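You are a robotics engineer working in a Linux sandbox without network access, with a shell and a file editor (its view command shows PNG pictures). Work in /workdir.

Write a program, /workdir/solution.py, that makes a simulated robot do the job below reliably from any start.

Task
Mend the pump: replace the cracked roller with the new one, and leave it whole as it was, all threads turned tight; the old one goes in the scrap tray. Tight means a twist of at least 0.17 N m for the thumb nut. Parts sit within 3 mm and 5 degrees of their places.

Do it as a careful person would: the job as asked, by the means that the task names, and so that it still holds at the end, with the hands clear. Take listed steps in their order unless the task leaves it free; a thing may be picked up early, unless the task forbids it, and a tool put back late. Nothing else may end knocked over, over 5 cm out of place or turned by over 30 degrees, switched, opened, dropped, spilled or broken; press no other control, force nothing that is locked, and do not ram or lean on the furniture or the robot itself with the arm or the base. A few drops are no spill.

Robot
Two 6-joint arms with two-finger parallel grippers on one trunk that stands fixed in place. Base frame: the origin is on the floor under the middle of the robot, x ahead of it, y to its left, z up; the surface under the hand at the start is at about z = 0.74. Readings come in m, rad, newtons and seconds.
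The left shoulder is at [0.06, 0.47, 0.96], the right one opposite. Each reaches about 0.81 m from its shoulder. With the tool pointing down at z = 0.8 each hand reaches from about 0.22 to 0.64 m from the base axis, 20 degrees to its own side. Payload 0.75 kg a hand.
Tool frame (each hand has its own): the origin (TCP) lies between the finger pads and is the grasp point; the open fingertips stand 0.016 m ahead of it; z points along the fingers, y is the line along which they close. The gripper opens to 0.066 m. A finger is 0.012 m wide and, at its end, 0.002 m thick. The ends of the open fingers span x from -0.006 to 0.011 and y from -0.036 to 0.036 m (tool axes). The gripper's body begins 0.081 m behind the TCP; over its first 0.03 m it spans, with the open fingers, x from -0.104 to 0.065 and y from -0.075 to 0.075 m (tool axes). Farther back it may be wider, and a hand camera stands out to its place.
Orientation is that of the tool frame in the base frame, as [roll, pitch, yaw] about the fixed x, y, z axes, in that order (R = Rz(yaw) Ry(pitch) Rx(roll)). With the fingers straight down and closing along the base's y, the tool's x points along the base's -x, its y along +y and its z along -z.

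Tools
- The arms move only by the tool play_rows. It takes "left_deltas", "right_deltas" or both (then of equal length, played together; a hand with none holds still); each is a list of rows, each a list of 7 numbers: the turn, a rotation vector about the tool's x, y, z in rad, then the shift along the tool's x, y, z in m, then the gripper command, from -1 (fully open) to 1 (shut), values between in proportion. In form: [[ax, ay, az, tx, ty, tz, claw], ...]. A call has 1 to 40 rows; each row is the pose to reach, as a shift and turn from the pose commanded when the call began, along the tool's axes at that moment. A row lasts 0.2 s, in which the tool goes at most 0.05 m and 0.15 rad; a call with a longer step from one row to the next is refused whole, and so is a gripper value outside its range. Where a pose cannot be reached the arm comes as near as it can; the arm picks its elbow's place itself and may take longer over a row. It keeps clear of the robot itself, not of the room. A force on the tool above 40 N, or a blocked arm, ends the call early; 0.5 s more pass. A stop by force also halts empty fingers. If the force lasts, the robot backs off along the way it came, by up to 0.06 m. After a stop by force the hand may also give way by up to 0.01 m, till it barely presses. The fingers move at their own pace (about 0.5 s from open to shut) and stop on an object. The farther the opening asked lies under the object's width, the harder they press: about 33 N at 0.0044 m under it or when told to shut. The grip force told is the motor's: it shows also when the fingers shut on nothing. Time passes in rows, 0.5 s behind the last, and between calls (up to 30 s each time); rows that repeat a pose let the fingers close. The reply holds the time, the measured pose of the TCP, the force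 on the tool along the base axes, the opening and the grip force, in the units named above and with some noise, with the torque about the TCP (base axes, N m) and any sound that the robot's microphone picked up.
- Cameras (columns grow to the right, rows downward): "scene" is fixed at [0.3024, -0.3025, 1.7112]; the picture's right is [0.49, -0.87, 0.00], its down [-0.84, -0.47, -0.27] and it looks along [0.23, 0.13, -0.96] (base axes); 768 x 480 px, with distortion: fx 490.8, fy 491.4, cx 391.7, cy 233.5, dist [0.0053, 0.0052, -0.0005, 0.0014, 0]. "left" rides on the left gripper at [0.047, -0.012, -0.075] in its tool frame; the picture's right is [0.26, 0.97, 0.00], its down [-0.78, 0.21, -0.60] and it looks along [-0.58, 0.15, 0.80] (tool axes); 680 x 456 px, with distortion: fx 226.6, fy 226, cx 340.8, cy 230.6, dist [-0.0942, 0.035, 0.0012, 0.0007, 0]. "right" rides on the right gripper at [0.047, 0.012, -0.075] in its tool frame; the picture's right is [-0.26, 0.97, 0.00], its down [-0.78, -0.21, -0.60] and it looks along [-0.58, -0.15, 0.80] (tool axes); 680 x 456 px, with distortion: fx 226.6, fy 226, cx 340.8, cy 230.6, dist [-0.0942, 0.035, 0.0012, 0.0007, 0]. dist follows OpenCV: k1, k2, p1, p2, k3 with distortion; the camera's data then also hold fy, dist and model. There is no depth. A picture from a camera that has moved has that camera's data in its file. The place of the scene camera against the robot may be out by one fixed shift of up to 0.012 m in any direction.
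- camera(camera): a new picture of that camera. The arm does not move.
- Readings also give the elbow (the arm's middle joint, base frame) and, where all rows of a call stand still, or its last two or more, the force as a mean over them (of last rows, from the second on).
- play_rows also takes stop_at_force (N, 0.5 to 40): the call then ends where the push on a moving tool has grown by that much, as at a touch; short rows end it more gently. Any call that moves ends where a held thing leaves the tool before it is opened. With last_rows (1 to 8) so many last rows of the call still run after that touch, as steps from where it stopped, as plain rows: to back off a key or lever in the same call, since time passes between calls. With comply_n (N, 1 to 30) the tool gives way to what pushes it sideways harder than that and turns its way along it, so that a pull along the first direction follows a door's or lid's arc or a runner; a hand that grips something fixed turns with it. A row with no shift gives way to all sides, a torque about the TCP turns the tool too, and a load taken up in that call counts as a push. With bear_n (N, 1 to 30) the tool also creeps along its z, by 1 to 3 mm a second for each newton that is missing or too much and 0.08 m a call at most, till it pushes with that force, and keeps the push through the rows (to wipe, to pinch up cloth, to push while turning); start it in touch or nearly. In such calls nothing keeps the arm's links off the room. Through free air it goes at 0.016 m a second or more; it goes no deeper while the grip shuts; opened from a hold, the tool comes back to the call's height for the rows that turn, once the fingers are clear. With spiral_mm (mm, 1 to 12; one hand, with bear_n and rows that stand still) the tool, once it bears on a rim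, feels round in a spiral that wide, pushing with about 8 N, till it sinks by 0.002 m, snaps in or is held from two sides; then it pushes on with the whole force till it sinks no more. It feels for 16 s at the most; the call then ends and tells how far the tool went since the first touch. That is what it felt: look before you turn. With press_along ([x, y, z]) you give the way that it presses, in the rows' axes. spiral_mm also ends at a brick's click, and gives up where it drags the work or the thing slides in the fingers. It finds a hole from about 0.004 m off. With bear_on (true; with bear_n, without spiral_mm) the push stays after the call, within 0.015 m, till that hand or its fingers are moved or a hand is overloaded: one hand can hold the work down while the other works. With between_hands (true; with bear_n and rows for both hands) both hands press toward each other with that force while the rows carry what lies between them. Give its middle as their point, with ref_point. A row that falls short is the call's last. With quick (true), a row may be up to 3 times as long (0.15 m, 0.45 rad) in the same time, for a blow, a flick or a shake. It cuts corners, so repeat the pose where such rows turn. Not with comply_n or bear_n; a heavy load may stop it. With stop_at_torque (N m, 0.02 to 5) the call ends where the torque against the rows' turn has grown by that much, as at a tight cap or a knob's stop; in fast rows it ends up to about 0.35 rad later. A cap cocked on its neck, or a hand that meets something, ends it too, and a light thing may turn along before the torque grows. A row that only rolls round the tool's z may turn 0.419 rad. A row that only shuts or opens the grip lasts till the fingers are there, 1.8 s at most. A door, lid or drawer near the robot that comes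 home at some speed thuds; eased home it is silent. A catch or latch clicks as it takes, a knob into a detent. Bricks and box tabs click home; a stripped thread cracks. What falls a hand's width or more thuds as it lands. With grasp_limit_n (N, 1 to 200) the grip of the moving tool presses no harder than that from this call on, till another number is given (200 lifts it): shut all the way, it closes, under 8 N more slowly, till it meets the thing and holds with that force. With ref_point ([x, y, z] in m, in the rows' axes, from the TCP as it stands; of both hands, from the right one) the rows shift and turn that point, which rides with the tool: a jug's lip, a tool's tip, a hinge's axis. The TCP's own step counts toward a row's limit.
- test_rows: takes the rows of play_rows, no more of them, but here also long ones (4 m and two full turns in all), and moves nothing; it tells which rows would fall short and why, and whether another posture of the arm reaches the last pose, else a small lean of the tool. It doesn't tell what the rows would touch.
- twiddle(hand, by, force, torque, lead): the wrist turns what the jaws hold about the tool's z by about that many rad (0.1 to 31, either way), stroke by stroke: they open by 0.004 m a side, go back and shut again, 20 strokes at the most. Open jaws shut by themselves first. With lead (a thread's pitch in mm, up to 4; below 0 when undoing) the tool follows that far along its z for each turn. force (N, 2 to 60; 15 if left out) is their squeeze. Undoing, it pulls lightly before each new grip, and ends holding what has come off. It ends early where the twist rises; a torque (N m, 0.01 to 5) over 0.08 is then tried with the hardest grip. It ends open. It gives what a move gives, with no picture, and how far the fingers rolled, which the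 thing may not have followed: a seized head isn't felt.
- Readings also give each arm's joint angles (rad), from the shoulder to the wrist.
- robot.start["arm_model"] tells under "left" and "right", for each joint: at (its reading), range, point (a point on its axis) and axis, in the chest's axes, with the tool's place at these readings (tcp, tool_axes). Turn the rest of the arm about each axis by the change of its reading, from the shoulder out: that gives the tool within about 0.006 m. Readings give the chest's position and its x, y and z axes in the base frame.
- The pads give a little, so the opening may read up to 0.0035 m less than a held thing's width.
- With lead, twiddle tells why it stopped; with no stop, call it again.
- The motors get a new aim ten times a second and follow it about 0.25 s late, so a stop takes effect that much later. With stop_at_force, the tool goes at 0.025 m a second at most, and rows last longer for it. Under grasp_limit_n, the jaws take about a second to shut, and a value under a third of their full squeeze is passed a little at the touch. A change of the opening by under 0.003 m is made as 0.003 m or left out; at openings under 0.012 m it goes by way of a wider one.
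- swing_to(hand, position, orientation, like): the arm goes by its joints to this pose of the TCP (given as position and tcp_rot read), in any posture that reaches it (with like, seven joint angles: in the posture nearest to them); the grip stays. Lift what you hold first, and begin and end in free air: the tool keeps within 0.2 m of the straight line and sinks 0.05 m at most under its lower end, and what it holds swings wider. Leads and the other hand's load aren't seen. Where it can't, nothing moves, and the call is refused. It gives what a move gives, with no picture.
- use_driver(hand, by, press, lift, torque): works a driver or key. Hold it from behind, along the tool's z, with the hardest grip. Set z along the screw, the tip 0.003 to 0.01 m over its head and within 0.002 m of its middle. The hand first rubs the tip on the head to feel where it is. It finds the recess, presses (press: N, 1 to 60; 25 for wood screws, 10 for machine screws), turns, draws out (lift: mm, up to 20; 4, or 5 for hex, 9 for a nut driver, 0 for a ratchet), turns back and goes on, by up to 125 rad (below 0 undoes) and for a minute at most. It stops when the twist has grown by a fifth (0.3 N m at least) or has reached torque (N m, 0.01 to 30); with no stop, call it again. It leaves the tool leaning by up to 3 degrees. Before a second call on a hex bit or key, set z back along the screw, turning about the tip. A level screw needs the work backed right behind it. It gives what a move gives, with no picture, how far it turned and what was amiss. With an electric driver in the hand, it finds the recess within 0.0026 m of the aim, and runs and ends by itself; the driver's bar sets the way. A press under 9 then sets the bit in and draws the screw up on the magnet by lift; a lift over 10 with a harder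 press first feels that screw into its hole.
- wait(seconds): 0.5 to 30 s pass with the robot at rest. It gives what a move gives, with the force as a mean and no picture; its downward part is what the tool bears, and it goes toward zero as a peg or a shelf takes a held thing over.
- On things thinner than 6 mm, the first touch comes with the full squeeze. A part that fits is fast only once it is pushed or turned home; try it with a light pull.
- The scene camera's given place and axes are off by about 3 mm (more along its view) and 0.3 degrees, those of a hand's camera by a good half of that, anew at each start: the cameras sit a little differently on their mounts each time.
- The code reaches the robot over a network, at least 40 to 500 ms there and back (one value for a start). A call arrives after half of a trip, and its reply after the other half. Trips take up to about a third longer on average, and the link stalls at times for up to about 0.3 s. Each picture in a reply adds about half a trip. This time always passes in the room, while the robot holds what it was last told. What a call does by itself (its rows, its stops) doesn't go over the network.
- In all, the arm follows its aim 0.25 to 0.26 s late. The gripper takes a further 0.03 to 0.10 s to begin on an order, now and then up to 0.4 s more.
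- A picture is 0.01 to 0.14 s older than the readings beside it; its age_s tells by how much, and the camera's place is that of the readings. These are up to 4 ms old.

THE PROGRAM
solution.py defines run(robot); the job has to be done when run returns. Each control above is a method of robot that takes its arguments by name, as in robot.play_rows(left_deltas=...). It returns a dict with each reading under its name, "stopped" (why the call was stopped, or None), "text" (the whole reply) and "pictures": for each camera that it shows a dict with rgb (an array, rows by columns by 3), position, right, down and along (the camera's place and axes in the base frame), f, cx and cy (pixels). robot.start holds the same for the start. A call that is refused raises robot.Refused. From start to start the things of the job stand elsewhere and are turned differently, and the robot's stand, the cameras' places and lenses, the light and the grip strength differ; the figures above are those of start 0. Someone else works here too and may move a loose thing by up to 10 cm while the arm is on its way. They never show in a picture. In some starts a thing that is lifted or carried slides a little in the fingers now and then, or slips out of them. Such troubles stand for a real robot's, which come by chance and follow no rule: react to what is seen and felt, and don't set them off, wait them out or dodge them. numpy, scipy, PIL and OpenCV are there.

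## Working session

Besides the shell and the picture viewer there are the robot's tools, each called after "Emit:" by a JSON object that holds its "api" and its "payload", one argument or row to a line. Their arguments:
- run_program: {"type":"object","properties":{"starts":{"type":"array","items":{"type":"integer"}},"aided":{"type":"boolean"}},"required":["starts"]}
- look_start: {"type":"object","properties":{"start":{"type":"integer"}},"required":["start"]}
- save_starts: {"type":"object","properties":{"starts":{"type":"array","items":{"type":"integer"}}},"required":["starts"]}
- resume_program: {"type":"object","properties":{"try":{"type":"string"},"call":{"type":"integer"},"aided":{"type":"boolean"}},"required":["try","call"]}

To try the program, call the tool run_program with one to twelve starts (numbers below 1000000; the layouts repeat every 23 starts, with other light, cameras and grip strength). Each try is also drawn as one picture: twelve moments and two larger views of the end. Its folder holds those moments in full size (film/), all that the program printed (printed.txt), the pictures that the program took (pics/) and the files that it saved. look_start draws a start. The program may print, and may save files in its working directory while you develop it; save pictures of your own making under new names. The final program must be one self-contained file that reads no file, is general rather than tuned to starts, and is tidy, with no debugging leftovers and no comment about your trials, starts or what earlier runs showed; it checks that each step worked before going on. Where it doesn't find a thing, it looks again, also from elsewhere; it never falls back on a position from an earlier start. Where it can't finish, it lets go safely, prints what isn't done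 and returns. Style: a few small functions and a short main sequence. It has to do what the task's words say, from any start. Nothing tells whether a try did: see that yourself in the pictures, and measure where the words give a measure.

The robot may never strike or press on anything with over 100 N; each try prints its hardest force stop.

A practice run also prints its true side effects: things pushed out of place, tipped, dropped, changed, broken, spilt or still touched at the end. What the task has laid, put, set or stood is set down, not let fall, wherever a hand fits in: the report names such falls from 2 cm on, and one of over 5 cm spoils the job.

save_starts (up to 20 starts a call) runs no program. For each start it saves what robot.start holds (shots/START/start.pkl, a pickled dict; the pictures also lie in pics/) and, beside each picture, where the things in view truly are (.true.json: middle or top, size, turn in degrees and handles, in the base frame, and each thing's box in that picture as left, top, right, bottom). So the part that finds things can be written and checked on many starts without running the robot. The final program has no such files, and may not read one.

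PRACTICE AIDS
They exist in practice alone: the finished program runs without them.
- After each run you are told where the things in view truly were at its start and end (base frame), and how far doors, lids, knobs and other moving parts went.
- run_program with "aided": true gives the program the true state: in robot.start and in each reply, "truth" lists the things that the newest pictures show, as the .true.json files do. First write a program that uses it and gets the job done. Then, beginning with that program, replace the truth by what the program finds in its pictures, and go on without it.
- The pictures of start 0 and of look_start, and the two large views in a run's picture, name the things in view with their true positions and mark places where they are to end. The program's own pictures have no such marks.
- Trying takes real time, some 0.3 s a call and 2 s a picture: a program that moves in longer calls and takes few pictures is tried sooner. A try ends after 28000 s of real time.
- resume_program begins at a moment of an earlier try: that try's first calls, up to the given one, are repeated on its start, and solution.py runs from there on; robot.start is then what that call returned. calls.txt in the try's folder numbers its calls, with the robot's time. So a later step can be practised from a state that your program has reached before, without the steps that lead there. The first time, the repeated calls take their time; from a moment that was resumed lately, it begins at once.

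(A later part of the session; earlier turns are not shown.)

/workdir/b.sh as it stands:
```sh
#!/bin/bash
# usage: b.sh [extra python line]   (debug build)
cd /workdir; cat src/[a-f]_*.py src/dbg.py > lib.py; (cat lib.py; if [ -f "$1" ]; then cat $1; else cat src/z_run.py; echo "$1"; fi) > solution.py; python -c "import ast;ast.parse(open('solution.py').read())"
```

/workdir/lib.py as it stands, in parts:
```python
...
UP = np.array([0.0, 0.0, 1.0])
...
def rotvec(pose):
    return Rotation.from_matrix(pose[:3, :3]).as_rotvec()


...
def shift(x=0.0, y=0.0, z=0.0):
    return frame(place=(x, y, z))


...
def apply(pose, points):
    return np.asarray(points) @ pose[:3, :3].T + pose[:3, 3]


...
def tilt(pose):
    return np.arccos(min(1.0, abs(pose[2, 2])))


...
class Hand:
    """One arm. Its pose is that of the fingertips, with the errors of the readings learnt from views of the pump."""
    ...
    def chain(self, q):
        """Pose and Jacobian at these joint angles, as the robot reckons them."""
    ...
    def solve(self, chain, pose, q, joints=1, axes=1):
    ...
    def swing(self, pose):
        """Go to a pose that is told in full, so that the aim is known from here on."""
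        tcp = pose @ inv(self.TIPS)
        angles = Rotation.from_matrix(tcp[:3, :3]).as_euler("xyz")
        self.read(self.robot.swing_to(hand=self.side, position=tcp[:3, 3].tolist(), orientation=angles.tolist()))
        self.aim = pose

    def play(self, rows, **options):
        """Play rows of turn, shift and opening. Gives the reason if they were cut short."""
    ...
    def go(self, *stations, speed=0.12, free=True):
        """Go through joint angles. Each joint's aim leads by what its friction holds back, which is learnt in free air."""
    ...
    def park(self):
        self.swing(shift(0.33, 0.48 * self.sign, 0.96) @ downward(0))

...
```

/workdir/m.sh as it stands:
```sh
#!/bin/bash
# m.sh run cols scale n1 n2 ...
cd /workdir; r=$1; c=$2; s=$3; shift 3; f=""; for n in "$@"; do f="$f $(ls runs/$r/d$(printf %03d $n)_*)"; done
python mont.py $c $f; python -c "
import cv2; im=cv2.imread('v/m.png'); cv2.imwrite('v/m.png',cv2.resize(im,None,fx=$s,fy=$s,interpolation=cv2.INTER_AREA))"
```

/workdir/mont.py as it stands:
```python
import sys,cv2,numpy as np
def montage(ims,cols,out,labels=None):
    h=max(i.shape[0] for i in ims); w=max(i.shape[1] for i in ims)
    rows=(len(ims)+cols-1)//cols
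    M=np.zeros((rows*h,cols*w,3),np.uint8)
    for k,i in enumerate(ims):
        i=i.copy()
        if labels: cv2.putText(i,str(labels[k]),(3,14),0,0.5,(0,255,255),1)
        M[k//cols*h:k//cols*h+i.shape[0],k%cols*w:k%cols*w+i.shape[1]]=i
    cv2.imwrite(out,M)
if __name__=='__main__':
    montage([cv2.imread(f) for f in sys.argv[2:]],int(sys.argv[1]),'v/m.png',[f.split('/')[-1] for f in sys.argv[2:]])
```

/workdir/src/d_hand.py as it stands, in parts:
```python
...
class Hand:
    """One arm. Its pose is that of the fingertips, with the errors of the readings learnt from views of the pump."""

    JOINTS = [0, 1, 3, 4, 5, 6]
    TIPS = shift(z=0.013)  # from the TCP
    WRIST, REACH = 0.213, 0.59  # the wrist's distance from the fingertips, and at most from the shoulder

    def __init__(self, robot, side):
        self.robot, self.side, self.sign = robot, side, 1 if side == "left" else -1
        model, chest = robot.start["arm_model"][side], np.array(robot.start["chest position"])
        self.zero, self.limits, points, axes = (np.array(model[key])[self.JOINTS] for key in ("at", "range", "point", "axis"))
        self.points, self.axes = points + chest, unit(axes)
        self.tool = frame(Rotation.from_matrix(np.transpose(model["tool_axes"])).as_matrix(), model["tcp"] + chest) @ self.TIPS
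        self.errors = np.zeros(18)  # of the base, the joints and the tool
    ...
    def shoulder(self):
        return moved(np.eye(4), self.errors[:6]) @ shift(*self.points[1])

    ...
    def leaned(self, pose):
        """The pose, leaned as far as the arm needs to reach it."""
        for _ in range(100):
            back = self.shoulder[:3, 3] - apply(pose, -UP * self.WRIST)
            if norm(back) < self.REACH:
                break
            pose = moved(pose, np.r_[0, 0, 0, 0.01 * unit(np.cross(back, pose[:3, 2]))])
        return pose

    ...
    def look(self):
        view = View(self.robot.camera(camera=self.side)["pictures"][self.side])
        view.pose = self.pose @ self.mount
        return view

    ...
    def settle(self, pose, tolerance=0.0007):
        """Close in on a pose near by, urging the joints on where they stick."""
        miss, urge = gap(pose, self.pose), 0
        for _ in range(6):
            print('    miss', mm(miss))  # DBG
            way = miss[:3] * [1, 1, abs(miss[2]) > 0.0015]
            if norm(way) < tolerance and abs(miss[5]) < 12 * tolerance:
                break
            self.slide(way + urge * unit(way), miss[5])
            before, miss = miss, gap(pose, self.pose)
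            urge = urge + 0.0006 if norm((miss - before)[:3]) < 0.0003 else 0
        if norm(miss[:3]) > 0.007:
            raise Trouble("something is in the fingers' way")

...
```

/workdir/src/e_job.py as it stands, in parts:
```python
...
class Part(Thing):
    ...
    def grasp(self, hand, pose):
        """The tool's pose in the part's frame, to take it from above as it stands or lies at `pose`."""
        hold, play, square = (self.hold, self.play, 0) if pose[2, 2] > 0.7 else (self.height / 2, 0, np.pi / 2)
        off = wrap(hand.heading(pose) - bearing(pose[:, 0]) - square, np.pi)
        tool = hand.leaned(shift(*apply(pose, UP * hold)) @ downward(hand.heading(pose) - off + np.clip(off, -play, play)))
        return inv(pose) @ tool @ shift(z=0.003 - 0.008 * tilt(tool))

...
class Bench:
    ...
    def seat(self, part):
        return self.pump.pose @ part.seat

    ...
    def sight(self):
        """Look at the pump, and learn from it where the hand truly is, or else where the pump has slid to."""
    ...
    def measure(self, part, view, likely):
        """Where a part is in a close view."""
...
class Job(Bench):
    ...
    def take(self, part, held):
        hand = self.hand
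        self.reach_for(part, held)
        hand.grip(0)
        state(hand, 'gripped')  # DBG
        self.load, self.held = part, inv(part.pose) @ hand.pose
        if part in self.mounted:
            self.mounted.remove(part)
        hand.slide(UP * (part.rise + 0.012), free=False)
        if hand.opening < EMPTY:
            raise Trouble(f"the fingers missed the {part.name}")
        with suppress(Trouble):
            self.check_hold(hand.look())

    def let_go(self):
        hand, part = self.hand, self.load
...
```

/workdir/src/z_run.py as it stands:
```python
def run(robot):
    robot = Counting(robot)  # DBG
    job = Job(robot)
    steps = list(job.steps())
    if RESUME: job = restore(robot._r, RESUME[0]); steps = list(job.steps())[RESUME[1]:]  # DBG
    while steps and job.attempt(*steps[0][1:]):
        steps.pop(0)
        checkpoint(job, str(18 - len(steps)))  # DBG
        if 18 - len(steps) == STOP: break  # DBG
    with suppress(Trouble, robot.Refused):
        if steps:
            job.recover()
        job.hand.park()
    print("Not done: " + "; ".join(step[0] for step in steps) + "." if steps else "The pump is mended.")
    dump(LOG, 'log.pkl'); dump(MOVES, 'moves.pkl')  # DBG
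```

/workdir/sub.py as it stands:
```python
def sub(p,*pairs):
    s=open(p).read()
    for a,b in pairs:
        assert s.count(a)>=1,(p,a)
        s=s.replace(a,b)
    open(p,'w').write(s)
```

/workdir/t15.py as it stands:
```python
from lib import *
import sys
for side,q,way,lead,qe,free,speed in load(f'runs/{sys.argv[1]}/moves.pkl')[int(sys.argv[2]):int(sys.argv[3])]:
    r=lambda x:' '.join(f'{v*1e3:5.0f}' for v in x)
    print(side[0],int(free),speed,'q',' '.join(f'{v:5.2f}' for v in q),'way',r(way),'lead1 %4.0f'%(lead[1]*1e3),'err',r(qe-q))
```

```bash
cd /workdir && python t15.py 028_start4 0 99; ./m.sh 028_start0 2 0.6 12 13 14 15
```

```text
l 1 0.12 q  0.99  0.85  0.66  0.00  1.37 -0.00 way  1025  1036 -1528    -3   194    34 lead1  -26 err     2    -2   -11    -2     9     6
l 1 0.12 q  0.57  0.83  0.67  0.01  1.43 -0.04 way  -422    -7     2     7    70   -44 lead1  -25 err     1     8    -8     2    10    -4
l 1 0.12 q  0.55  1.12  0.68  0.01  0.91  0.48 way    -0    34    -0     0   -30    -0 lead1  -27 err    -1    -1     5     1     6     0
l 1 0.04 q  0.55  1.16  0.68 -0.00  0.87  0.47 way     0    40     0    -9   -47   -15 lead1  -27 err    -0    -3     3     0    -3    -6
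l 0 0.04 q  0.55  1.07  0.69 -0.00  0.95  0.46 way     0   -83     0     0    79    -1 lead1  -26 err     0    12    -2     1     1    -3
l 1 0.12 q  1.17  1.14  0.66 -0.29  1.62  2.85 way     0    34     0     1   -31     9 lead1  -26 err    -2    -1    -6     5    -1     1
l 0 0.04 q  1.16  1.18  0.66 -0.28  1.59  2.86 way     0    34     0     0   -33    10 lead1  -26 err     0    -7    -2     1     1     0
l 1 0.04 q  1.16  1.12  0.65 -0.28  1.64  2.85 way     0   -51     0    -1    48   -14 lead1  -26 err     0    11     7    -1    -0    -7
l 1 0.12 q  0.91  0.64  1.85  1.68  0.39 -2.13 way    -0    51    -0   143     2  -155 lead1  -29 err    -1     1    -4    -7     2     1
l 1 0.04 q  0.91  0.70  1.85  1.82  0.39 -2.30 way     0    62     0   143    -3  -167 lead1  -29 err    -0     0     0    -6    -4     4
l 0 0.04 q  0.91  0.58  1.85  1.43  0.38 -1.89 way     0  -128     0  -387    -8   416 lead1  -30 err     0   -11     4    21    -4   -24
l 1 0.12 q  0.92  0.65  1.78  1.25  0.38  1.41 way    -0    48    -0   119   -20  -128 lead1  -30 err     1     1    -1     0     2    -4
l 0 0.04 q  0.92  0.70  1.78  1.39  0.37  1.26 way     0    45     0   135   -14  -145 lead1  -30 err    -0    -6     0    16    -1   -20
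l 1 0.04 q  0.92  0.62  1.78  1.20  0.39  1.45 way     0   -74     0  -208    23   224 lead1  -30 err     1   -13     1     6    -0    -4
r 1 0.12 q  0.67  0.56  1.15 -0.00  1.44 -0.00 way   698   744 -1033    -0   259    36 lead1  -26 err     2    -4    -1     0     6     3
r 1 0.12 q  1.05  0.66  0.98  0.02  1.53  0.03 way   387   100  -174    16    92    29 lead1  -24 err    -1    -3    10     1    -2     1
r 1 0.12 q  0.70  0.89  0.70  0.02  1.55  0.03 way     0    35     0    -0   -11     0 lead1  -24 err    -2     4    -3     0     6    -2
r 1 0.04 q  0.70  0.94  0.69  0.02  1.53  0.03 way     0    40     0     4   -22     1 lead1  -25 err    -0     3     9     2    -3    -0
r 1 0.04 q  0.70  0.93  0.70  0.02  1.52  0.03 way     0    -8     0    -1    -5    -0 lead1  -26 err     0     8   -14    -0     1     0
r 1 0.04 q  0.70  0.94  0.69  0.02  1.53  0.03 way     0    -0     0    -0    10    -0 lead1  -28 err    -0     0    11     0    -1    -1
r 1 0.04 q  0.70  0.93  0.70  0.02  1.53  0.03 way     0    -7     0    -0    -8     1 lead1  -28 err    -0     7    -3    -2    -1     0
r 1 0.04 q  0.70  0.94  0.70  0.02  1.53  0.03 way     0    -6     0     3     4    -0 lead1  -30 err    -0    -3     2     2     4     0
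r 1 0.04 q  0.70  0.93  0.70  0.02  1.53  0.03 way     0    -0     0    -2    -5    -0 lead1  -29 err     1    -0    -5    -2     4    -0
r 1 0.04 q  0.70  0.94  0.69  0.02  1.53  2.79 way     0     4     0     1     4    -0 lead1  -29 err    -1    -3    10    -0     8     8
r 1 0.04 q  0.70  0.93  0.70  0.02  1.53  2.79 way     0    -0     0     2   -17    -9 lead1  -28 err     0     1    -5    -2     7     1
r 1 0.04 q  0.70  0.87  0.70  0.03  1.55 -0.01 way     0   -52     0    -0    20     0 lead1  -28 err     0     7    -8     0     7     9
r 1 0.12 q  0.70  0.83  0.66  0.03  1.60 -0.00 way    -0   -50   -31     0    41     1 lead1  -30 err    -1    -3     0    -0     1    -1
r 1 0.12 q  0.70  0.89  0.68  0.02  1.56  0.03 way     0    35     0     0   -10    -0 lead1  -29 err     2    -2     4    -2    -4     3
r 1 0.04 q  0.70  0.93  0.69  0.01  1.54  0.03 way     0    43     0    -3   -16     1 lead1  -29 err     0     2    -3    -1    -1    -1
r 0 0.04 q  0.70  0.90  0.68  0.01  1.56  0.03 way     0   -31     0    -0    13    -0 lead1  -30 err    -0    -0    -1    -2     6    -0
r 1 0.12 q  0.62  0.32  2.24  0.00  0.59  0.04 way     0    63     0    -1   -56     1 lead1  -30 err    -0    -7     0    -5    -1    12
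r 0 0.04 q  0.62  0.38  2.24 -0.00  0.53  0.06 way     0    68     0    -2   -66     2 lead1  -27 err    -1   -16     1     4     9    -7
r 1 0.04 q  0.61  0.27  2.24  0.00  0.62  0.05 way     0   -95     0     2    88    -2 lead1  -27 err     1   -19     0     3     6    -8
r 0 0.04 q  0.61  0.13  2.24  0.01  0.72  0.04 way     0  -127     0     1    94    -1 lead1  -23 err     5   -15     0     1     3    -3
r 1 0.12 q  0.62 -0.09  2.08  0.01  1.08  0.04 way    -0  -204  -157     2   361    -3 lead1  -23 err    -1   -17     4    -1    -1     3
```

View /workdir/v/m.png

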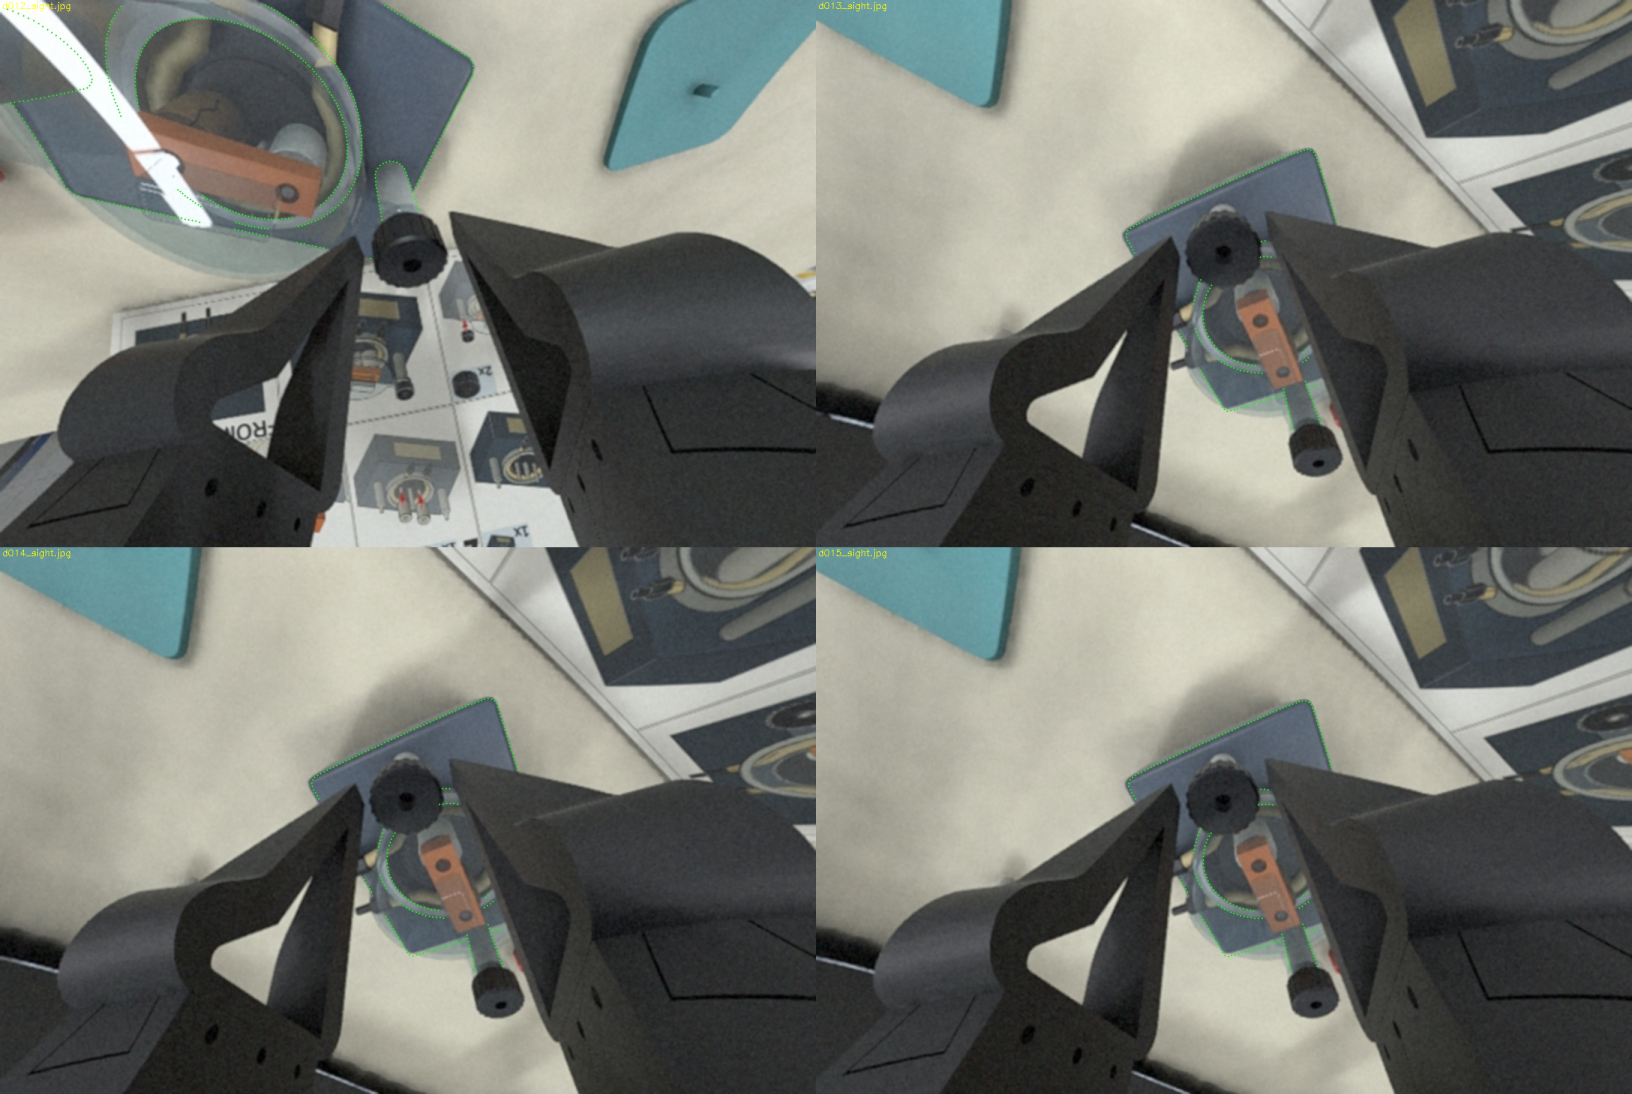

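```bash
cd /workdir && cat > e18.py <<'E'
def run(robot):
    h=Hand(robot,'right'); Hand(robot,'left').park()
    def rep(tag):
        a=h.solve(h.chain,h.aim,h.q); P,J=h.chain(h.q)
        M=h.moment+np.cross(-0.013*P[:3,2],h.force); tau=J.T@np.r_[h.force,M]
        r=lambda x:' '.join(f'{v*1e3:6.1f}' for v in x)
        print(f'{tag:10s} aim',r((a-q0)[[1,2,4]]),'| q',r((h.q-q0)[[1,2,4]]),'| tau',np.round(tau[[1,2,4]],2), 'raw',np.array(h.reply['right_joint angles'])[[1,2,3,5]])
    def aimto(dq,n=1,still=2):
        a=h.solve(h.chain,h.aim,h.q); A=[h.chain(a+np.array(dq)*1e-3*k/n)[0] for k in list(range(1,n+1))+[n]*still]
        S=[h.TIPS@inv(h.aim)@x@inv(h.TIPS) for x in A]
        h.play([[*rotvec(s),*s[:3,3],h.width] for s in S])
    for roll,el in ((0,.65),(2.8,.65),(0,.9)):
        q0=np.array([.65,.8-(el-.65)/2,el,0,1.4-(el-.65)/2,roll]); h.go(q0+[0,-.05,0,0,0,0],q0); print('roll',roll,el); rep('go')
        for k in range(3): aimto([0]*6); rep('still')
        for d in (10,-10,-10,10): aimto([0,d,0,0,0,0]); rep(f'sh {d}')
        for d in (10,-10): aimto([0,0,0,0,d,0]); rep(f'wr {d}')
        for d in (30,-20,-30,20): aimto([0,d,0,0,0,0]); rep(f'sh {d}')
        for d in (30,-20,-30,20): aimto([0,d,0,0,0,0],8); rep(f'sh slow {d}')
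        for d in (6,)*5+(-6,)*8: aimto([0,0,d,0,0,0]); rep(f'el {d}')
E
./b.sh e18.py
```

```text
(no output)
```

Emit:
{"api": "run_program", "payload": {
  "starts": [0],
  "aided": true
}}

```text
start 0: the program ran to its end; ended at 193 s after 94 calls; force stops 0; side effects: none; picture: runs/029_start0/film.png
truly, at the start (base frame, m): dosing pump housing middle [0.529, -0.137, 0.801], turned -117.0 degrees; pump roller middle [0.542, -0.125, 0.82], turned -117.0 degrees; new roller middle [0.587, 0.146, 0.762], turned 110.0 degrees; roller bridge middle [0.534, -0.14, 0.84], turned -117.0 degrees; pump cover middle [0.534, -0.14, 0.841], turned -117.0 degrees; thumb nut middle [0.562, -0.086, 0.86], turned -117.0 degrees; thumb nut middle [0.506, -0.195, 0.86], turned -117.0 degrees; cracked roller middle [0.526, -0.156, 0.82], turned -117.0 degrees; scrap tray top [0.516, -0.374, 0.744], turned -91.0 degrees; doser spares board middle [0.546, 0.141, 0.75], turned -78.0 degrees; scrap tray middle [0.516, -0.374, 0.752], turned -91.0 degrees
truly, at the end (base frame, m): dosing pump housing middle [0.529, -0.137, 0.801], turned -117.0 degrees; pump roller middle [0.542, -0.125, 0.82], turned -117.0 degrees; new roller middle [0.587, 0.146, 0.762], turned 110.0 degrees; roller bridge middle [0.534, -0.14, 0.84], turned -117.0 degrees; pump cover middle [0.534, -0.14, 0.841], turned -117.0 degrees; thumb nut middle [0.562, -0.086, 0.86], turned -117.0 degrees; thumb nut middle [0.506, -0.195, 0.86], turned -117.0 degrees; cracked roller middle [0.526, -0.156, 0.82], turned -117.0 degrees; scrap tray top [0.516, -0.374, 0.744], turned -91.0 degrees; doser leaflet middle [0.778, -0.152, 0.873], turned -86.0 degrees; doser spares board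 middle [0.546, 0.141, 0.75], turned -78.0 degrees; scrap tray middle [0.516, -0.374, 0.752], turned -91.0 degrees
  -22.4    9.7 | tau [-1.22 -2.02 -1.2 ] raw [0.674 0.    0.878 1.285]
sh 30      aim    7.1   -4.0   -2.5 | q    6.4  -17.0    4.2 | tau [-2.77 -2.18 -0.71] raw [0.681 0.    0.883 1.279]
sh -20     aim  -12.9   -4.0   -2.5 | q    6.0  -13.5    3.9 | tau [ 0.49 -0.34 -0.77] raw [0.681 0.    0.887 1.279]
sh -30     aim  -42.9   -4.0   -2.5 | q    5.9  -17.6    5.6 | tau [ 2.62  0.37 -1.11] raw [0.681 0.    0.883 1.281]
sh 20      aim  -22.9   -4.0   -2.5 | q    4.7  -16.9    6.0 | tau [2.75 2.24 0.66] raw [0.679 0.    0.883 1.281]
sh slow 30 aim    7.1   -4.0   -2.5 | q   12.9  -15.0    7.6 | tau [2.92 6.02 4.32] raw [0.688 0.    0.885 1.283]
sh slow -20 aim  -12.9   -4.0   -2.5 | q   12.7  -17.7   10.1 | tau [3.08 4.12 2.35] raw [0.688 0.    0.883 1.286]
sh slow -30 aim  -42.9   -4.0   -2.5 | q    0.9  -15.5    7.0 | tau [ 1.16 -1.35 -1.98] raw [0.675 0.    0.885 1.283]
sh slow 20 aim  -22.9   -4.0   -2.5 | q   -0.8   -9.6    4.1 | tau [ 0.38 -0.22 -0.28] raw [0.674 0.    0.89  1.279]
el 6       aim  -22.9    2.0   -2.5 | q   -0.9   -6.4    1.9 | tau [-2.3  -4.55 -3.12] raw [0.674 0.    0.894 1.278]
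el 6       aim  -22.9    8.0   -2.5 | q   -1.1   -6.5    6.0 | tau [ 0.26 -0.21 -0.42] raw [0.674 0.    0.894 1.281]
el 6       aim  -22.9   14.0   -2.5 | q   -1.1    3.9    2.5 | tau [-2.29 -4.58 -3.13] raw [0.674 0.    0.904 1.278]
el 6       aim  -22.9   20.0   -2.5 | q   -1.2   10.6    2.5 | tau [ 0.14 -1.38 -1.54] raw [0.674 0.    0.911 1.278]
el 6       aim  -22.9   26.0   -2.5 | q   -1.3   14.4    2.1 | tau [-2.23 -4.18 -2.97] raw [0.674 0.    0.915 1.278]
el -6      aim  -22.9   20.0   -2.5 | q   -1.1   14.3    7.3 | tau [3.14 3.64 1.79] raw [0.674 0.    0.915 1.283]
el -6      aim  -22.9   14.0   -2.5 | q   -1.2    1.0   10.3 | tau [2.91 4.37 2.64] raw [0.674 0.    0.901 1.285]
el -6      aim  -22.9    8.0   -2.5 | q   -0.9    0.7    7.3 | tau [2.5  3.51 2.23] raw [0.674 0.    0.901 1.283]
el -6      aim  -22.9    2.0   -2.5 | q   -1.3   -6.2    7.6 | tau [3.11 4.27 2.57] raw [0.674 0.    0.894 1.283]
el -6      aim  -22.9   -4.0   -2.5 | q   -1.2   -6.4    7.5 | tau [2.53 3.11 1.89] raw [0.674 0.    0.894 1.283]
el -6      aim  -22.9  -10.0   -2.5 | q   -1.2  -19.8    4.3 | tau [-2.24 -4.14 -2.81] raw [0.674 0.    0.88  1.279]
el -6      aim  -22.9  -16.0   -2.5 | q   -1.4  -22.2    5.7 | tau [3.14 4.56 2.78] raw [0.674 0.    0.878 1.281]
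el -6      aim  -22.9  -22.0   -2.5 | q   -1.5  -24.3    5.7 | tau [1.03 1.07 0.75] raw [0.674 0.    0.876 1.281]
```

```bash
cd /workdir && head -64 $(ls -d runs/*_start0 | tail -1)/printed.txt
```

```text
roll 0 0.65
go         aim  -25.5  -10.0   -2.5 | q    0.2  -42.3   19.0 | tau [3.53 5.18 4.09] raw [0.799 0.    0.607 1.419]
still      aim  -25.5  -10.0   -2.5 | q    0.1  -44.0   20.3 | tau [3.92 5.45 4.17] raw [0.799 0.    0.606 1.421]
still      aim  -25.5  -10.0   -2.5 | q    0.1  -44.0   20.3 | tau [3.69 5.35 4.19] raw [0.799 0.    0.606 1.421]
still      aim  -25.5  -10.0   -2.5 | q    0.1  -44.0   20.3 | tau [3.96 5.53 4.24] raw [0.799 0.    0.606 1.421]
sh 10      aim  -15.5  -10.0   -2.5 | q   -0.5  -33.6   12.3 | tau [2.89 5.6  4.93] raw [0.799 0.    0.616 1.412]
sh -10     aim  -25.5  -10.0   -2.5 | q   -0.4  -33.5   14.9 | tau [2.9  3.52 2.39] raw [0.799 0.    0.616 1.415]
sh -10     aim  -35.5  -10.0   -2.5 | q   -0.7  -21.8    6.7 | tau [-2.12 -4.67 -4.24] raw [0.799 0.    0.628 1.407]
sh 10      aim  -25.5  -10.0   -2.5 | q   -0.7  -14.8    3.0 | tau [ 1.29  0.38 -0.46] raw [0.799 0.    0.635 1.403]
wr 10      aim  -25.5  -10.0    7.5 | q   -0.5  -14.6    3.2 | tau [-1.54 -4.13 -4.2 ] raw [0.799 0.    0.635 1.403]
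wr -10     aim  -25.5  -10.0   -2.5 | q   -0.2  -12.5   -0.2 | tau [-2.58 -4.79 -4.05] raw [0.799 0.    0.637 1.4  ]
sh 30      aim    4.5  -10.0   -2.5 | q    7.1  -17.8    6.7 | tau [3.45 5.92 4.92] raw [0.806 0.    0.632 1.407]
sh -20     aim  -15.5  -10.0   -2.5 | q    6.6  -29.3   13.2 | tau [3.8  5.06 3.71] raw [0.806 0.    0.621 1.414]
sh -30     aim  -45.5  -10.0   -2.5 | q    6.3  -45.9   19.2 | tau [ 0.63 -1.44 -2.19] raw [0.806 0.    0.604 1.419]
sh 20      aim  -25.5  -10.0   -2.5 | q    6.8  -27.4    7.3 | tau [-2.71 -5.03 -4.3 ] raw [0.806 0.    0.623 1.408]
sh slow 30 aim    4.5  -10.0   -2.5 | q   13.7  -29.4   13.0 | tau [3.28 6.09 5.28] raw [0.813 0.    0.621 1.414]
sh slow -20 aim  -15.5  -10.0   -2.5 | q   17.6  -34.4   13.4 | tau [-1.3  -2.54 -2.37] raw [0.817 0.    0.616 1.414]
sh slow -30 aim  -45.5  -10.0   -2.5 | q   12.3  -51.0   25.9 | tau [-2.62 -6.37 -6.14] raw [0.812 0.    0.599 1.426]
sh slow 20 aim  -25.5  -10.0   -2.5 | q    6.2  -29.3    6.5 | tau [-2.88 -5.09 -4.29] raw [0.806 0.    0.621 1.407]
el 6       aim  -25.5   -4.0   -2.5 | q    6.0  -11.3    2.6 | tau [4.15 3.75 1.86] raw [0.806 0.    0.639 1.403]
el 6       aim  -25.5    2.0   -2.5 | q    6.4  -15.0   11.5 | tau [4.43 4.27 2.31] raw [0.806 0.    0.635 1.412]
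el 6       aim  -25.5    8.0   -2.5 | q    6.6    6.0   -0.6 | tau [-2.8  -5.91 -5.16] raw [0.806 0.    0.656 1.4  ]
el 6       aim  -25.5   14.0   -2.5 | q    6.3    7.6   -0.7 | tau [-2.67 -5.7  -5.15] raw [0.806 0.    0.658 1.4  ]
el 6       aim  -25.5   20.0   -2.5 | q    6.1    0.9   11.7 | tau [3.89 4.19 2.51] raw [0.806 0.    0.651 1.412]
el -6      aim  -25.5   14.0   -2.5 | q    6.2    0.8   11.6 | tau [2.97 2.82 1.58] raw [0.806 0.    0.651 1.412]
el -6      aim  -25.5    8.0   -2.5 | q    6.5   -8.0   13.4 | tau [3.33 3.33 2.04] raw [0.806 0.    0.642 1.414]
el -6      aim  -25.5    2.0   -2.5 | q    6.5   -7.9   12.1 | tau [3.22 2.82 1.6 ] raw [0.806 0.    0.642 1.412]
el -6      aim  -25.5   -4.0   -2.5 | q    5.6  -13.0    3.1 | tau [-3.4  -5.86 -4.84] raw [0.806 0.    0.637 1.403]
el -6      aim  -25.5  -10.0   -2.5 | q    5.6  -28.7   12.3 | tau [3.23 3.74 2.44] raw [0.806 0.    0.621 1.412]
el -6      aim  -25.5  -16.0   -2.5 | q    6.1  -40.3   15.8 | tau [3.75 4.47 3.07] raw [0.806 0.    0.609 1.415]
el -6      aim  -25.5  -22.0   -2.5 | q    6.3  -58.1   18.8 | tau [3.9  5.11 3.81] raw [0.806 0.    0.592 1.419]
el -6      aim  -25.5  -28.0   -2.5 | q    6.3  -58.1   18.8 | tau [0.28 0.14 0.08] raw [0.806 0.    0.592 1.419]
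roll 2.8 0.65
go         aim  -25.6   -4.0   -2.5 | q   -8.9  -16.6   10.9 | tau [3.85 5.23 3.84] raw [0.791 0.    0.634 1.412]
still      aim  -25.6   -4.0   -2.5 | q   -9.0  -18.0   11.9 | tau [3.08 4.89 3.89] raw [0.791 0.    0.632 1.412]
still      aim  -25.6   -4.0   -2.5 | q   -9.0  -18.0   11.9 | tau [3.37 4.89 3.7 ] raw [0.791 0.    0.632 1.412]
still      aim  -25.6   -4.0   -2.5 | q   -9.0  -18.0   11.9 | tau [3.59 4.92 3.63] raw [0.791 0.    0.632 1.412]
sh 10      aim  -15.6   -4.0   -2.5 | q   -8.7  -18.6    6.2 | tau [-2.88 -2.82 -1.52] raw [0.791 0.    0.632 1.407]
sh -10     aim  -25.6   -4.0   -2.5 | q   -9.2  -28.8   15.6 | tau [1.12 2.53 2.39] raw [0.791 0.    0.621 1.415]
sh -10     aim  -35.6   -4.0   -2.5 | q   -8.8  -32.3   14.6 | tau [-3.01 -4.07 -2.97] raw [0.791 0.    0.618 1.415]
sh 10      aim  -25.6   -4.0   -2.5 | q   -8.7  -27.4   11.5 | tau [-1.1  -1.25 -0.71] raw [0.791 0.    0.623 1.412]
wr 10      aim  -25.6   -4.0    7.5 | q   -8.7  -23.0   13.7 | tau [0.95 1.36 0.95] raw [0.791 0.    0.627 1.414]
wr -10     aim  -25.6   -4.0   -2.5 | q   -5.3  -41.2   20.4 | tau [-3.17 -3.18 -1.84] raw [0.794 0.    0.609 1.421]
sh 30      aim    4.4   -4.0   -2.5 | q   10.4  -31.3   17.4 | tau [-1.67 -0.61  0.4 ] raw [0.81  0.    0.618 1.417]
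sh -20     aim  -15.6   -4.0   -2.5 | q   10.5  -16.2    7.2 | tau [-1.07 -2.87 -2.7 ] raw [0.81  0.    0.634 1.408]
sh -30     aim  -45.6   -4.0   -2.5 | q   -2.7  -18.3    9.7 | tau [-1.31 -4.71 -4.74] raw [0.798 0.    0.632 1.41 ]
sh 20      aim  -25.6   -4.0   -2.5 | q   -2.0  -22.8   10.1 | tau [4.12 4.97 3.37] raw [0.798 0.    0.627 1.41 ]
sh slow 30 aim    4.4   -4.0   -2.5 | q   12.2  -27.0   11.8 | tau [-0.14  1.65  2.24] raw [0.812 0.    0.623 1.412]
sh slow -20 aim  -15.6   -4.0   -2.5 | q   11.4  -16.1    6.8 | tau [2.48 2.34 1.22] raw [0.812 0.    0.634 1.407]
sh slow -30 aim  -45.6   -4.0   -2.5 | q  -10.6    1.5   -2.1 | tau [-0.15 -3.64 -4.21] raw [0.789 0.    0.651 1.398]
sh slow 20 aim  -25.6   -4.0   -2.5 | q  -10.9  -12.5    5.4 | tau [2.74 4.14 3.27] raw [0.789 0.    0.637 1.405]
el 6       aim  -25.6    2.0   -2.5 | q  -10.7   -4.3   -2.8 | tau [-2.68 -3.69 -2.63] raw [0.789 0.    0.646 1.398]
el 6       aim  -25.6    8.0   -2.5 | q  -10.6   -8.6    7.2 | tau [-2.17 -2.87 -2.13] raw [0.789 0.    0.641 1.407]
el 6       aim  -25.6   14.0   -2.5 | q  -10.6    6.5   -0.2 | tau [-2.99 -4.02 -2.83] raw [0.789 0.    0.656 1.4  ]
el 6       aim  -25.6   20.0   -2.5 | q  -10.1    5.8    7.1 | tau [1.67 2.05 1.41] raw [0.789 0.    0.656 1.408]
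el 6       aim  -25.6   26.0   -2.5 | q  -10.6   27.5   -3.9 | tau [-2.73 -4.37 -3.31] raw [0.789 0.    0.677 1.396]
el -6      aim  -25.6   20.0   -2.5 | q  -10.6   -2.2   11.1 | tau [3.57 5.88 4.72] raw [0.789 0.    0.648 1.412]
el -6      aim  -25.6   14.0   -2.5 | q   -8.9  -15.1   18.7 | tau [1.01 2.54 2.53] raw [0.791 0.    0.635 1.419]
el -6      aim  -25.6    8.0   -2.5 | q   -8.6  -20.2   17.0 | tau [0.6  2.19 2.31] raw [0.791 0.    0.63  1.417]
el -6      aim  -25.6    2.0   -2.5 | q   -8.5  -21.9   17.0 | tau [3.21 5.58 4.76] raw [0.791 0.    0.628 1.417]
el -6      aim  -25.6   -4.0   -2.5 | q   -9.0  -29.3   11.7 | tau [-2.16 -2.25 -1.26] raw [0.791 0.    0.621 1.412]
el -6      aim  -25.6  -10.0   -2.5 | q   -9.0  -32.3   14.0 | tau [-0.6  -0.39  0.  ] raw [0.791 0.    0.618 1.414]
el -6      aim  -25.6  -16.0   -2.5 | q   -9.0  -46.4   20.3 | tau [0.45 1.91 2.24] raw [0.791 0.    0.604 1.421]
el -6      aim  -25.6  -22.0   -2.5 | q   -7.9  -56.8   22.0 | tau [-1.64 -0.79  0.18] raw [0.792 0.    0.593 1.422]
```

```bash
cd /workdir && cat > e18.py <<'E'
def run(robot):
    h=Hand(robot,'right'); Hand(robot,'left').park()
    def rep(tag):
        a=h.solve(h.chain,h.aim,h.q)
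        r=lambda x:' '.join(f'{v*1e3:6.1f}' for v in x)
        print(f'{tag:10s} t',h.reply['clock'],'aim',r((a-q0)[[0,1,2,4]]),'| q',r((h.q-q0)))
    def aimto(dq,n=1,still=2):
        a=h.solve(h.chain,h.aim,h.q); A=[h.chain(a+np.array(dq)*1e-3*k/n)[0] for k in list(range(1,n+1))+[n]*still]
        S=[h.TIPS@inv(h.aim)@x@inv(h.TIPS) for x in A]
        h.play([[*rotvec(s),*s[:3,3],h.width] for s in S])
    def sw(dq): h.swing(h.chain(h.solve(h.chain,h.aim,h.q)+np.array(dq)*1e-3)[0])
    for roll,el in ((0,.65),):
        q0=np.array([.65,.8-(el-.65)/2,el,0,1.4-(el-.65)/2,roll]); h.go(q0+[0,-.05,0,0,0,0],q0); print('roll',roll,el); rep('go')
        for k in range(3): sw([0]*6); rep('sw still')
        for d in (10,-10,-10,10,30,-20,-30,20): sw([0,d,0,0,0,0]); rep(f'sw sh {d}')
        for d in (10,-10): sw([0,0,0,0,d,0]); rep(f'sw wr {d}')
        for d in (6,)*3+(-6,)*4: sw([0,0,d,0,0,0]); rep(f'sw el {d}')
        for k in range(2): aimto([0]*6); rep('still')
        for k in range(8): aimto([0,.2,0,0,0,0]); rep('sh .2')
        for k in range(8): aimto([0,-1,0,0,0,0]); rep('sh -1')
        for k in range(6): aimto([0,0,0,0,0,100]); rep('roll')
E
./b.sh e18.py
```

```text
(no output)
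```

Emit:
{"api": "run_program", "payload": {
  "starts": [0],
  "aided": true
}}

```text
start 0: the program ran to its end; ended at 74 s after 46 calls; force stops 0; side effects: none; picture: runs/030_start0/film.png
truly, at the start (base frame, m): dosing pump housing middle [0.529, -0.137, 0.801], turned -117.0 degrees; pump roller middle [0.542, -0.125, 0.82], turned -117.0 degrees; new roller middle [0.587, 0.146, 0.762], turned 110.0 degrees; roller bridge middle [0.534, -0.14, 0.84], turned -117.0 degrees; pump cover middle [0.534, -0.14, 0.841], turned -117.0 degrees; thumb nut middle [0.562, -0.086, 0.86], turned -117.0 degrees; thumb nut middle [0.506, -0.195, 0.86], turned -117.0 degrees; cracked roller middle [0.526, -0.156, 0.82], turned -117.0 degrees; scrap tray top [0.516, -0.374, 0.744], turned -91.0 degrees; doser spares board middle [0.546, 0.141, 0.75], turned -78.0 degrees; scrap tray middle [0.516, -0.374, 0.752], turned -91.0 degrees
truly, at the end (base frame, m): dosing pump housing middle [0.529, -0.137, 0.801], turned -117.0 degrees; pump roller middle [0.542, -0.125, 0.82], turned -117.0 degrees; new roller middle [0.587, 0.146, 0.762], turned 110.0 degrees; roller bridge middle [0.534, -0.14, 0.84], turned -117.0 degrees; pump cover middle [0.534, -0.14, 0.841], turned -117.0 degrees; thumb nut middle [0.562, -0.086, 0.86], turned -117.0 degrees; thumb nut middle [0.506, -0.195, 0.86], turned -117.0 degrees; cracked roller middle [0.526, -0.156, 0.82], turned -117.0 degrees; scrap tray top [0.516, -0.374, 0.744], turned -91.0 degrees; doser leaflet middle [0.778, -0.152, 0.873], turned -86.0 degrees; doser spares board middle [0.546, 0.141, 0.75], turned -78.0 degrees; scrap tray middle [0.516, -0.374, 0.752], turned -91.0 degrees
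2.6
sw el -6   t 32.7 aim    3.0  -25.5  -10.0   -2.5 | q    2.7    7.3   -4.0   -1.5    1.3   -2.6
sw el -6   t 33.9 aim    3.0  -25.5  -16.0   -2.5 | q    2.5    8.4  -15.1   -1.5    6.5   -2.7
still      t 35.6 aim    3.0  -25.5  -16.0   -2.5 | q    2.5    8.4  -15.1   -1.5    6.5   -2.7
still      t 37.3 aim    3.0  -25.5  -16.0   -2.5 | q    2.5    8.4  -15.1   -1.5    6.5   -2.7
sh .2      t 38.9 aim    3.0  -25.3  -16.0   -2.5 | q    2.5    8.4  -15.1   -1.5    6.5   -2.7
sh .2      t 40.5 aim    3.0  -25.1  -16.0   -2.5 | q    2.5    8.4  -15.1   -1.5    6.5   -2.7
sh .2      t 42.1 aim    3.0  -24.9  -16.0   -2.5 | q    2.5    7.9   -9.7   -1.6    0.5   -2.7
sh .2      t 43.8 aim    3.0  -24.7  -16.0   -2.5 | q    2.5    7.9   -9.7   -1.6    0.5   -2.7
sh .2      t 45.5 aim    3.0  -24.5  -16.0   -2.5 | q    2.6    8.0   -8.3   -1.5   -0.4   -2.7
sh .2      t 47.2 aim    3.0  -24.3  -16.0   -2.5 | q    2.6    8.0   -8.3   -1.5   -0.4   -2.7
sh .2      t 48.9 aim    3.0  -24.1  -16.0   -2.5 | q    2.6    8.0   -8.3   -1.5   -0.4   -2.7
sh .2      t 50.5 aim    3.0  -23.9  -16.0   -2.5 | q    2.6    8.0   -8.3   -1.5   -0.4   -2.7
sh -1      t 52.2 aim    3.0  -24.9  -16.0   -2.5 | q    2.6    8.0   -8.3   -1.5   -0.4   -2.7
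sh -1      t 53.8 aim    3.0  -25.9  -16.0   -2.5 | q    2.8    7.4  -15.2   -1.5    3.1   -2.6
sh -1      t 55.5 aim    3.0  -26.9  -16.0   -2.5 | q    2.8    7.4  -15.2   -1.5    3.1   -2.6
sh -1      t 57.1 aim    3.0  -27.9  -16.0   -2.5 | q    2.8    7.5  -10.1   -0.5   -0.7   -2.7
sh -1      t 58.7 aim    3.0  -28.9  -16.0   -2.5 | q    2.8    7.5  -10.1   -0.5   -0.7   -2.7
sh -1      t 60.4 aim    3.0  -29.9  -16.0   -2.5 | q    2.8    7.5  -10.1   -0.5   -0.7   -2.7
sh -1      t 62.1 aim    3.0  -30.9  -16.0   -2.5 | q    2.8    7.5  -10.1   -0.5   -0.7   -2.7
sh -1      t 63.8 aim    3.0  -31.9  -16.0   -2.5 | q    2.7    7.5  -10.9   -0.5    1.8   -2.7
roll       t 65.5 aim    3.0  -31.9  -16.0   -2.5 | q    2.8    7.5  -10.9   -0.9    1.8   91.3
roll       t 67.2 aim    3.0  -31.9  -16.0   -2.5 | q    2.7    8.3   -6.0    0.5   -0.3  191.1
roll       t 68.9 aim    3.0  -31.9  -16.0   -2.5 | q    2.6    8.0   -3.8    0.4   -3.8  293.0
roll       t 70.7 aim    3.0  -31.9  -16.0   -2.5 | q    2.4    8.2  -23.4    0.1    7.8  395.9
roll       t 72.3 aim    3.0  -31.9  -16.0   -2.5 | q    2.4    8.3  -22.3    0.1    7.5  492.5
roll       t 74.0 aim    3.0  -31.9  -16.0   -2.5 | q    2.5    8.0   -7.9    0.4   -4.7  593.7
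```

```bash
cd /workdir && head -22 $(ls -d runs/*_start0 | tail -1)/printed.txt
```

```text
roll 0 0.65
go         t 8.0 aim    3.0  -25.5  -10.0   -2.5 | q    1.9   -0.1  -41.4   -3.1   17.9   -2.9
sw still   t 9.3 aim    3.0  -25.5  -10.0   -2.5 | q    2.2   -0.4    1.5    0.0   -6.7   -3.0
sw still   t 10.6 aim    3.0  -25.5  -10.0   -2.5 | q    2.2   -0.4    2.8    0.0   -7.7   -3.0
sw still   t 11.9 aim    3.0  -25.5  -10.0   -2.5 | q    2.2   -0.4    2.8    0.0   -7.7   -3.0
sw sh 10   t 13.1 aim    3.0  -15.5  -10.0   -2.5 | q    2.4   -0.4   -0.4   -2.5   -3.5   -2.7
sw sh -10  t 14.4 aim    3.0  -25.5  -10.0   -2.5 | q    2.6   -0.4    1.8   -1.5   -3.5   -2.7
sw sh -10  t 15.7 aim    3.0  -35.5  -10.0   -2.5 | q    2.7   -0.1   -0.4   -1.5    0.1   -2.6
sw sh 10   t 17.0 aim    3.0  -25.5  -10.0   -2.5 | q    2.6   -0.4   -5.6    0.5    1.2   -2.8
sw sh 30   t 18.4 aim    3.0    4.5  -10.0   -2.5 | q    2.8   -0.2   10.5    0.0  -10.9   -2.7
sw sh -20  t 19.8 aim    3.0  -15.5  -10.0   -2.5 | q    2.7   10.4    4.2   -3.0   -4.3   -2.5
sw sh -30  t 21.1 aim    3.0  -45.5  -10.0   -2.5 | q    2.5   10.5  -13.0   -1.5    7.5   -2.7
sw sh 20   t 22.4 aim    3.0  -25.5  -10.0   -2.5 | q    2.7    8.1    2.8   -1.5   -9.1   -2.6
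sw wr 10   t 23.7 aim    3.0  -25.5  -10.0    7.5 | q    2.8    7.6    4.7    0.1   -4.5   -2.7
sw wr -10  t 25.0 aim    3.0  -25.5  -10.0   -2.5 | q    2.6    8.3  -14.5    0.1    8.2   -2.8
sw el 6    t 26.2 aim    3.0  -25.5   -4.0   -2.5 | q    2.7    7.8    2.8   -0.0   -1.8   -2.7
sw el 6    t 27.6 aim    3.0  -25.5    2.0   -2.5 | q    2.3    8.3    7.8    2.0   -4.5   -3.1
sw el 6    t 28.8 aim    3.0  -25.5    8.0   -2.5 | q    2.6    8.3    9.2   -1.5   -4.8   -2.6
sw el -6   t 30.1 aim    3.0  -25.5    2.0   -2.5 | q    2.6    7.9    3.6   -1.5    3.0   -2.7
sw el -6   t 31.4 aim    3.0  -25.5   -4.0   -2.5 | q    2.7    7.9    3.2   -1.5    3.6   -2.6
sw el -6   t 32.7 aim    3.0  -25.5  -10.0   -2.5 | q    2.7    7.3   -4.0   -1.5    1.3   -2.6
sw el -6   t 33.9 aim    3.0  -25.5  -16.0   -2.5 | q    2.5    8.4  -15.1   -1.5    6.5   -2.7
```

```bash
cd /workdir && python - <<'E'
from sub import sub
sub('src/d_hand.py',
('''    WRIST, REACH = 0.213, 0.59  # the wrist's distance from the fingertips, and at most from the shoulder''',
'''    WRIST, REACH = 0.213, 0.59  # the fingertips' distance from the wrist, and from the shoulder within easy reach'''),
('''        """The pose, leaned as far as the arm needs to reach it."""
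        for _ in range(100):
            back = self.shoulder[:3, 3] - apply(pose, -UP * self.WRIST)
            if norm(back) < self.REACH:''','''        """The pose, leaned as far as the arm needs to reach it with a bent elbow."""
        for _ in range(100):
            back = self.shoulder[:3, 3] - apply(pose, -UP * self.WRIST)
            if norm(back) < 0.565 + 0.045 * min(tilt(pose), 0.5):'''),
('abs(miss[2]) > 0.0015]','abs(miss[2]) > 0.002]'))
sub('src/e_job.py',
('''        with suppress(Trouble):
            self.sight()
        pose = self.seat(nut) @ nut.grasp(hand, self.seat(nut))
''','''        with suppress(Trouble):
            nut.pose = self.measure(nut, hand.look(), shift(*nut.pose[:3, 3]))
        pose = nut.pose @ nut.grasp(hand, nut.pose)
'''))
E
./b.sh "STOP=10;TRIES=1"
```

```text
(no output)
```

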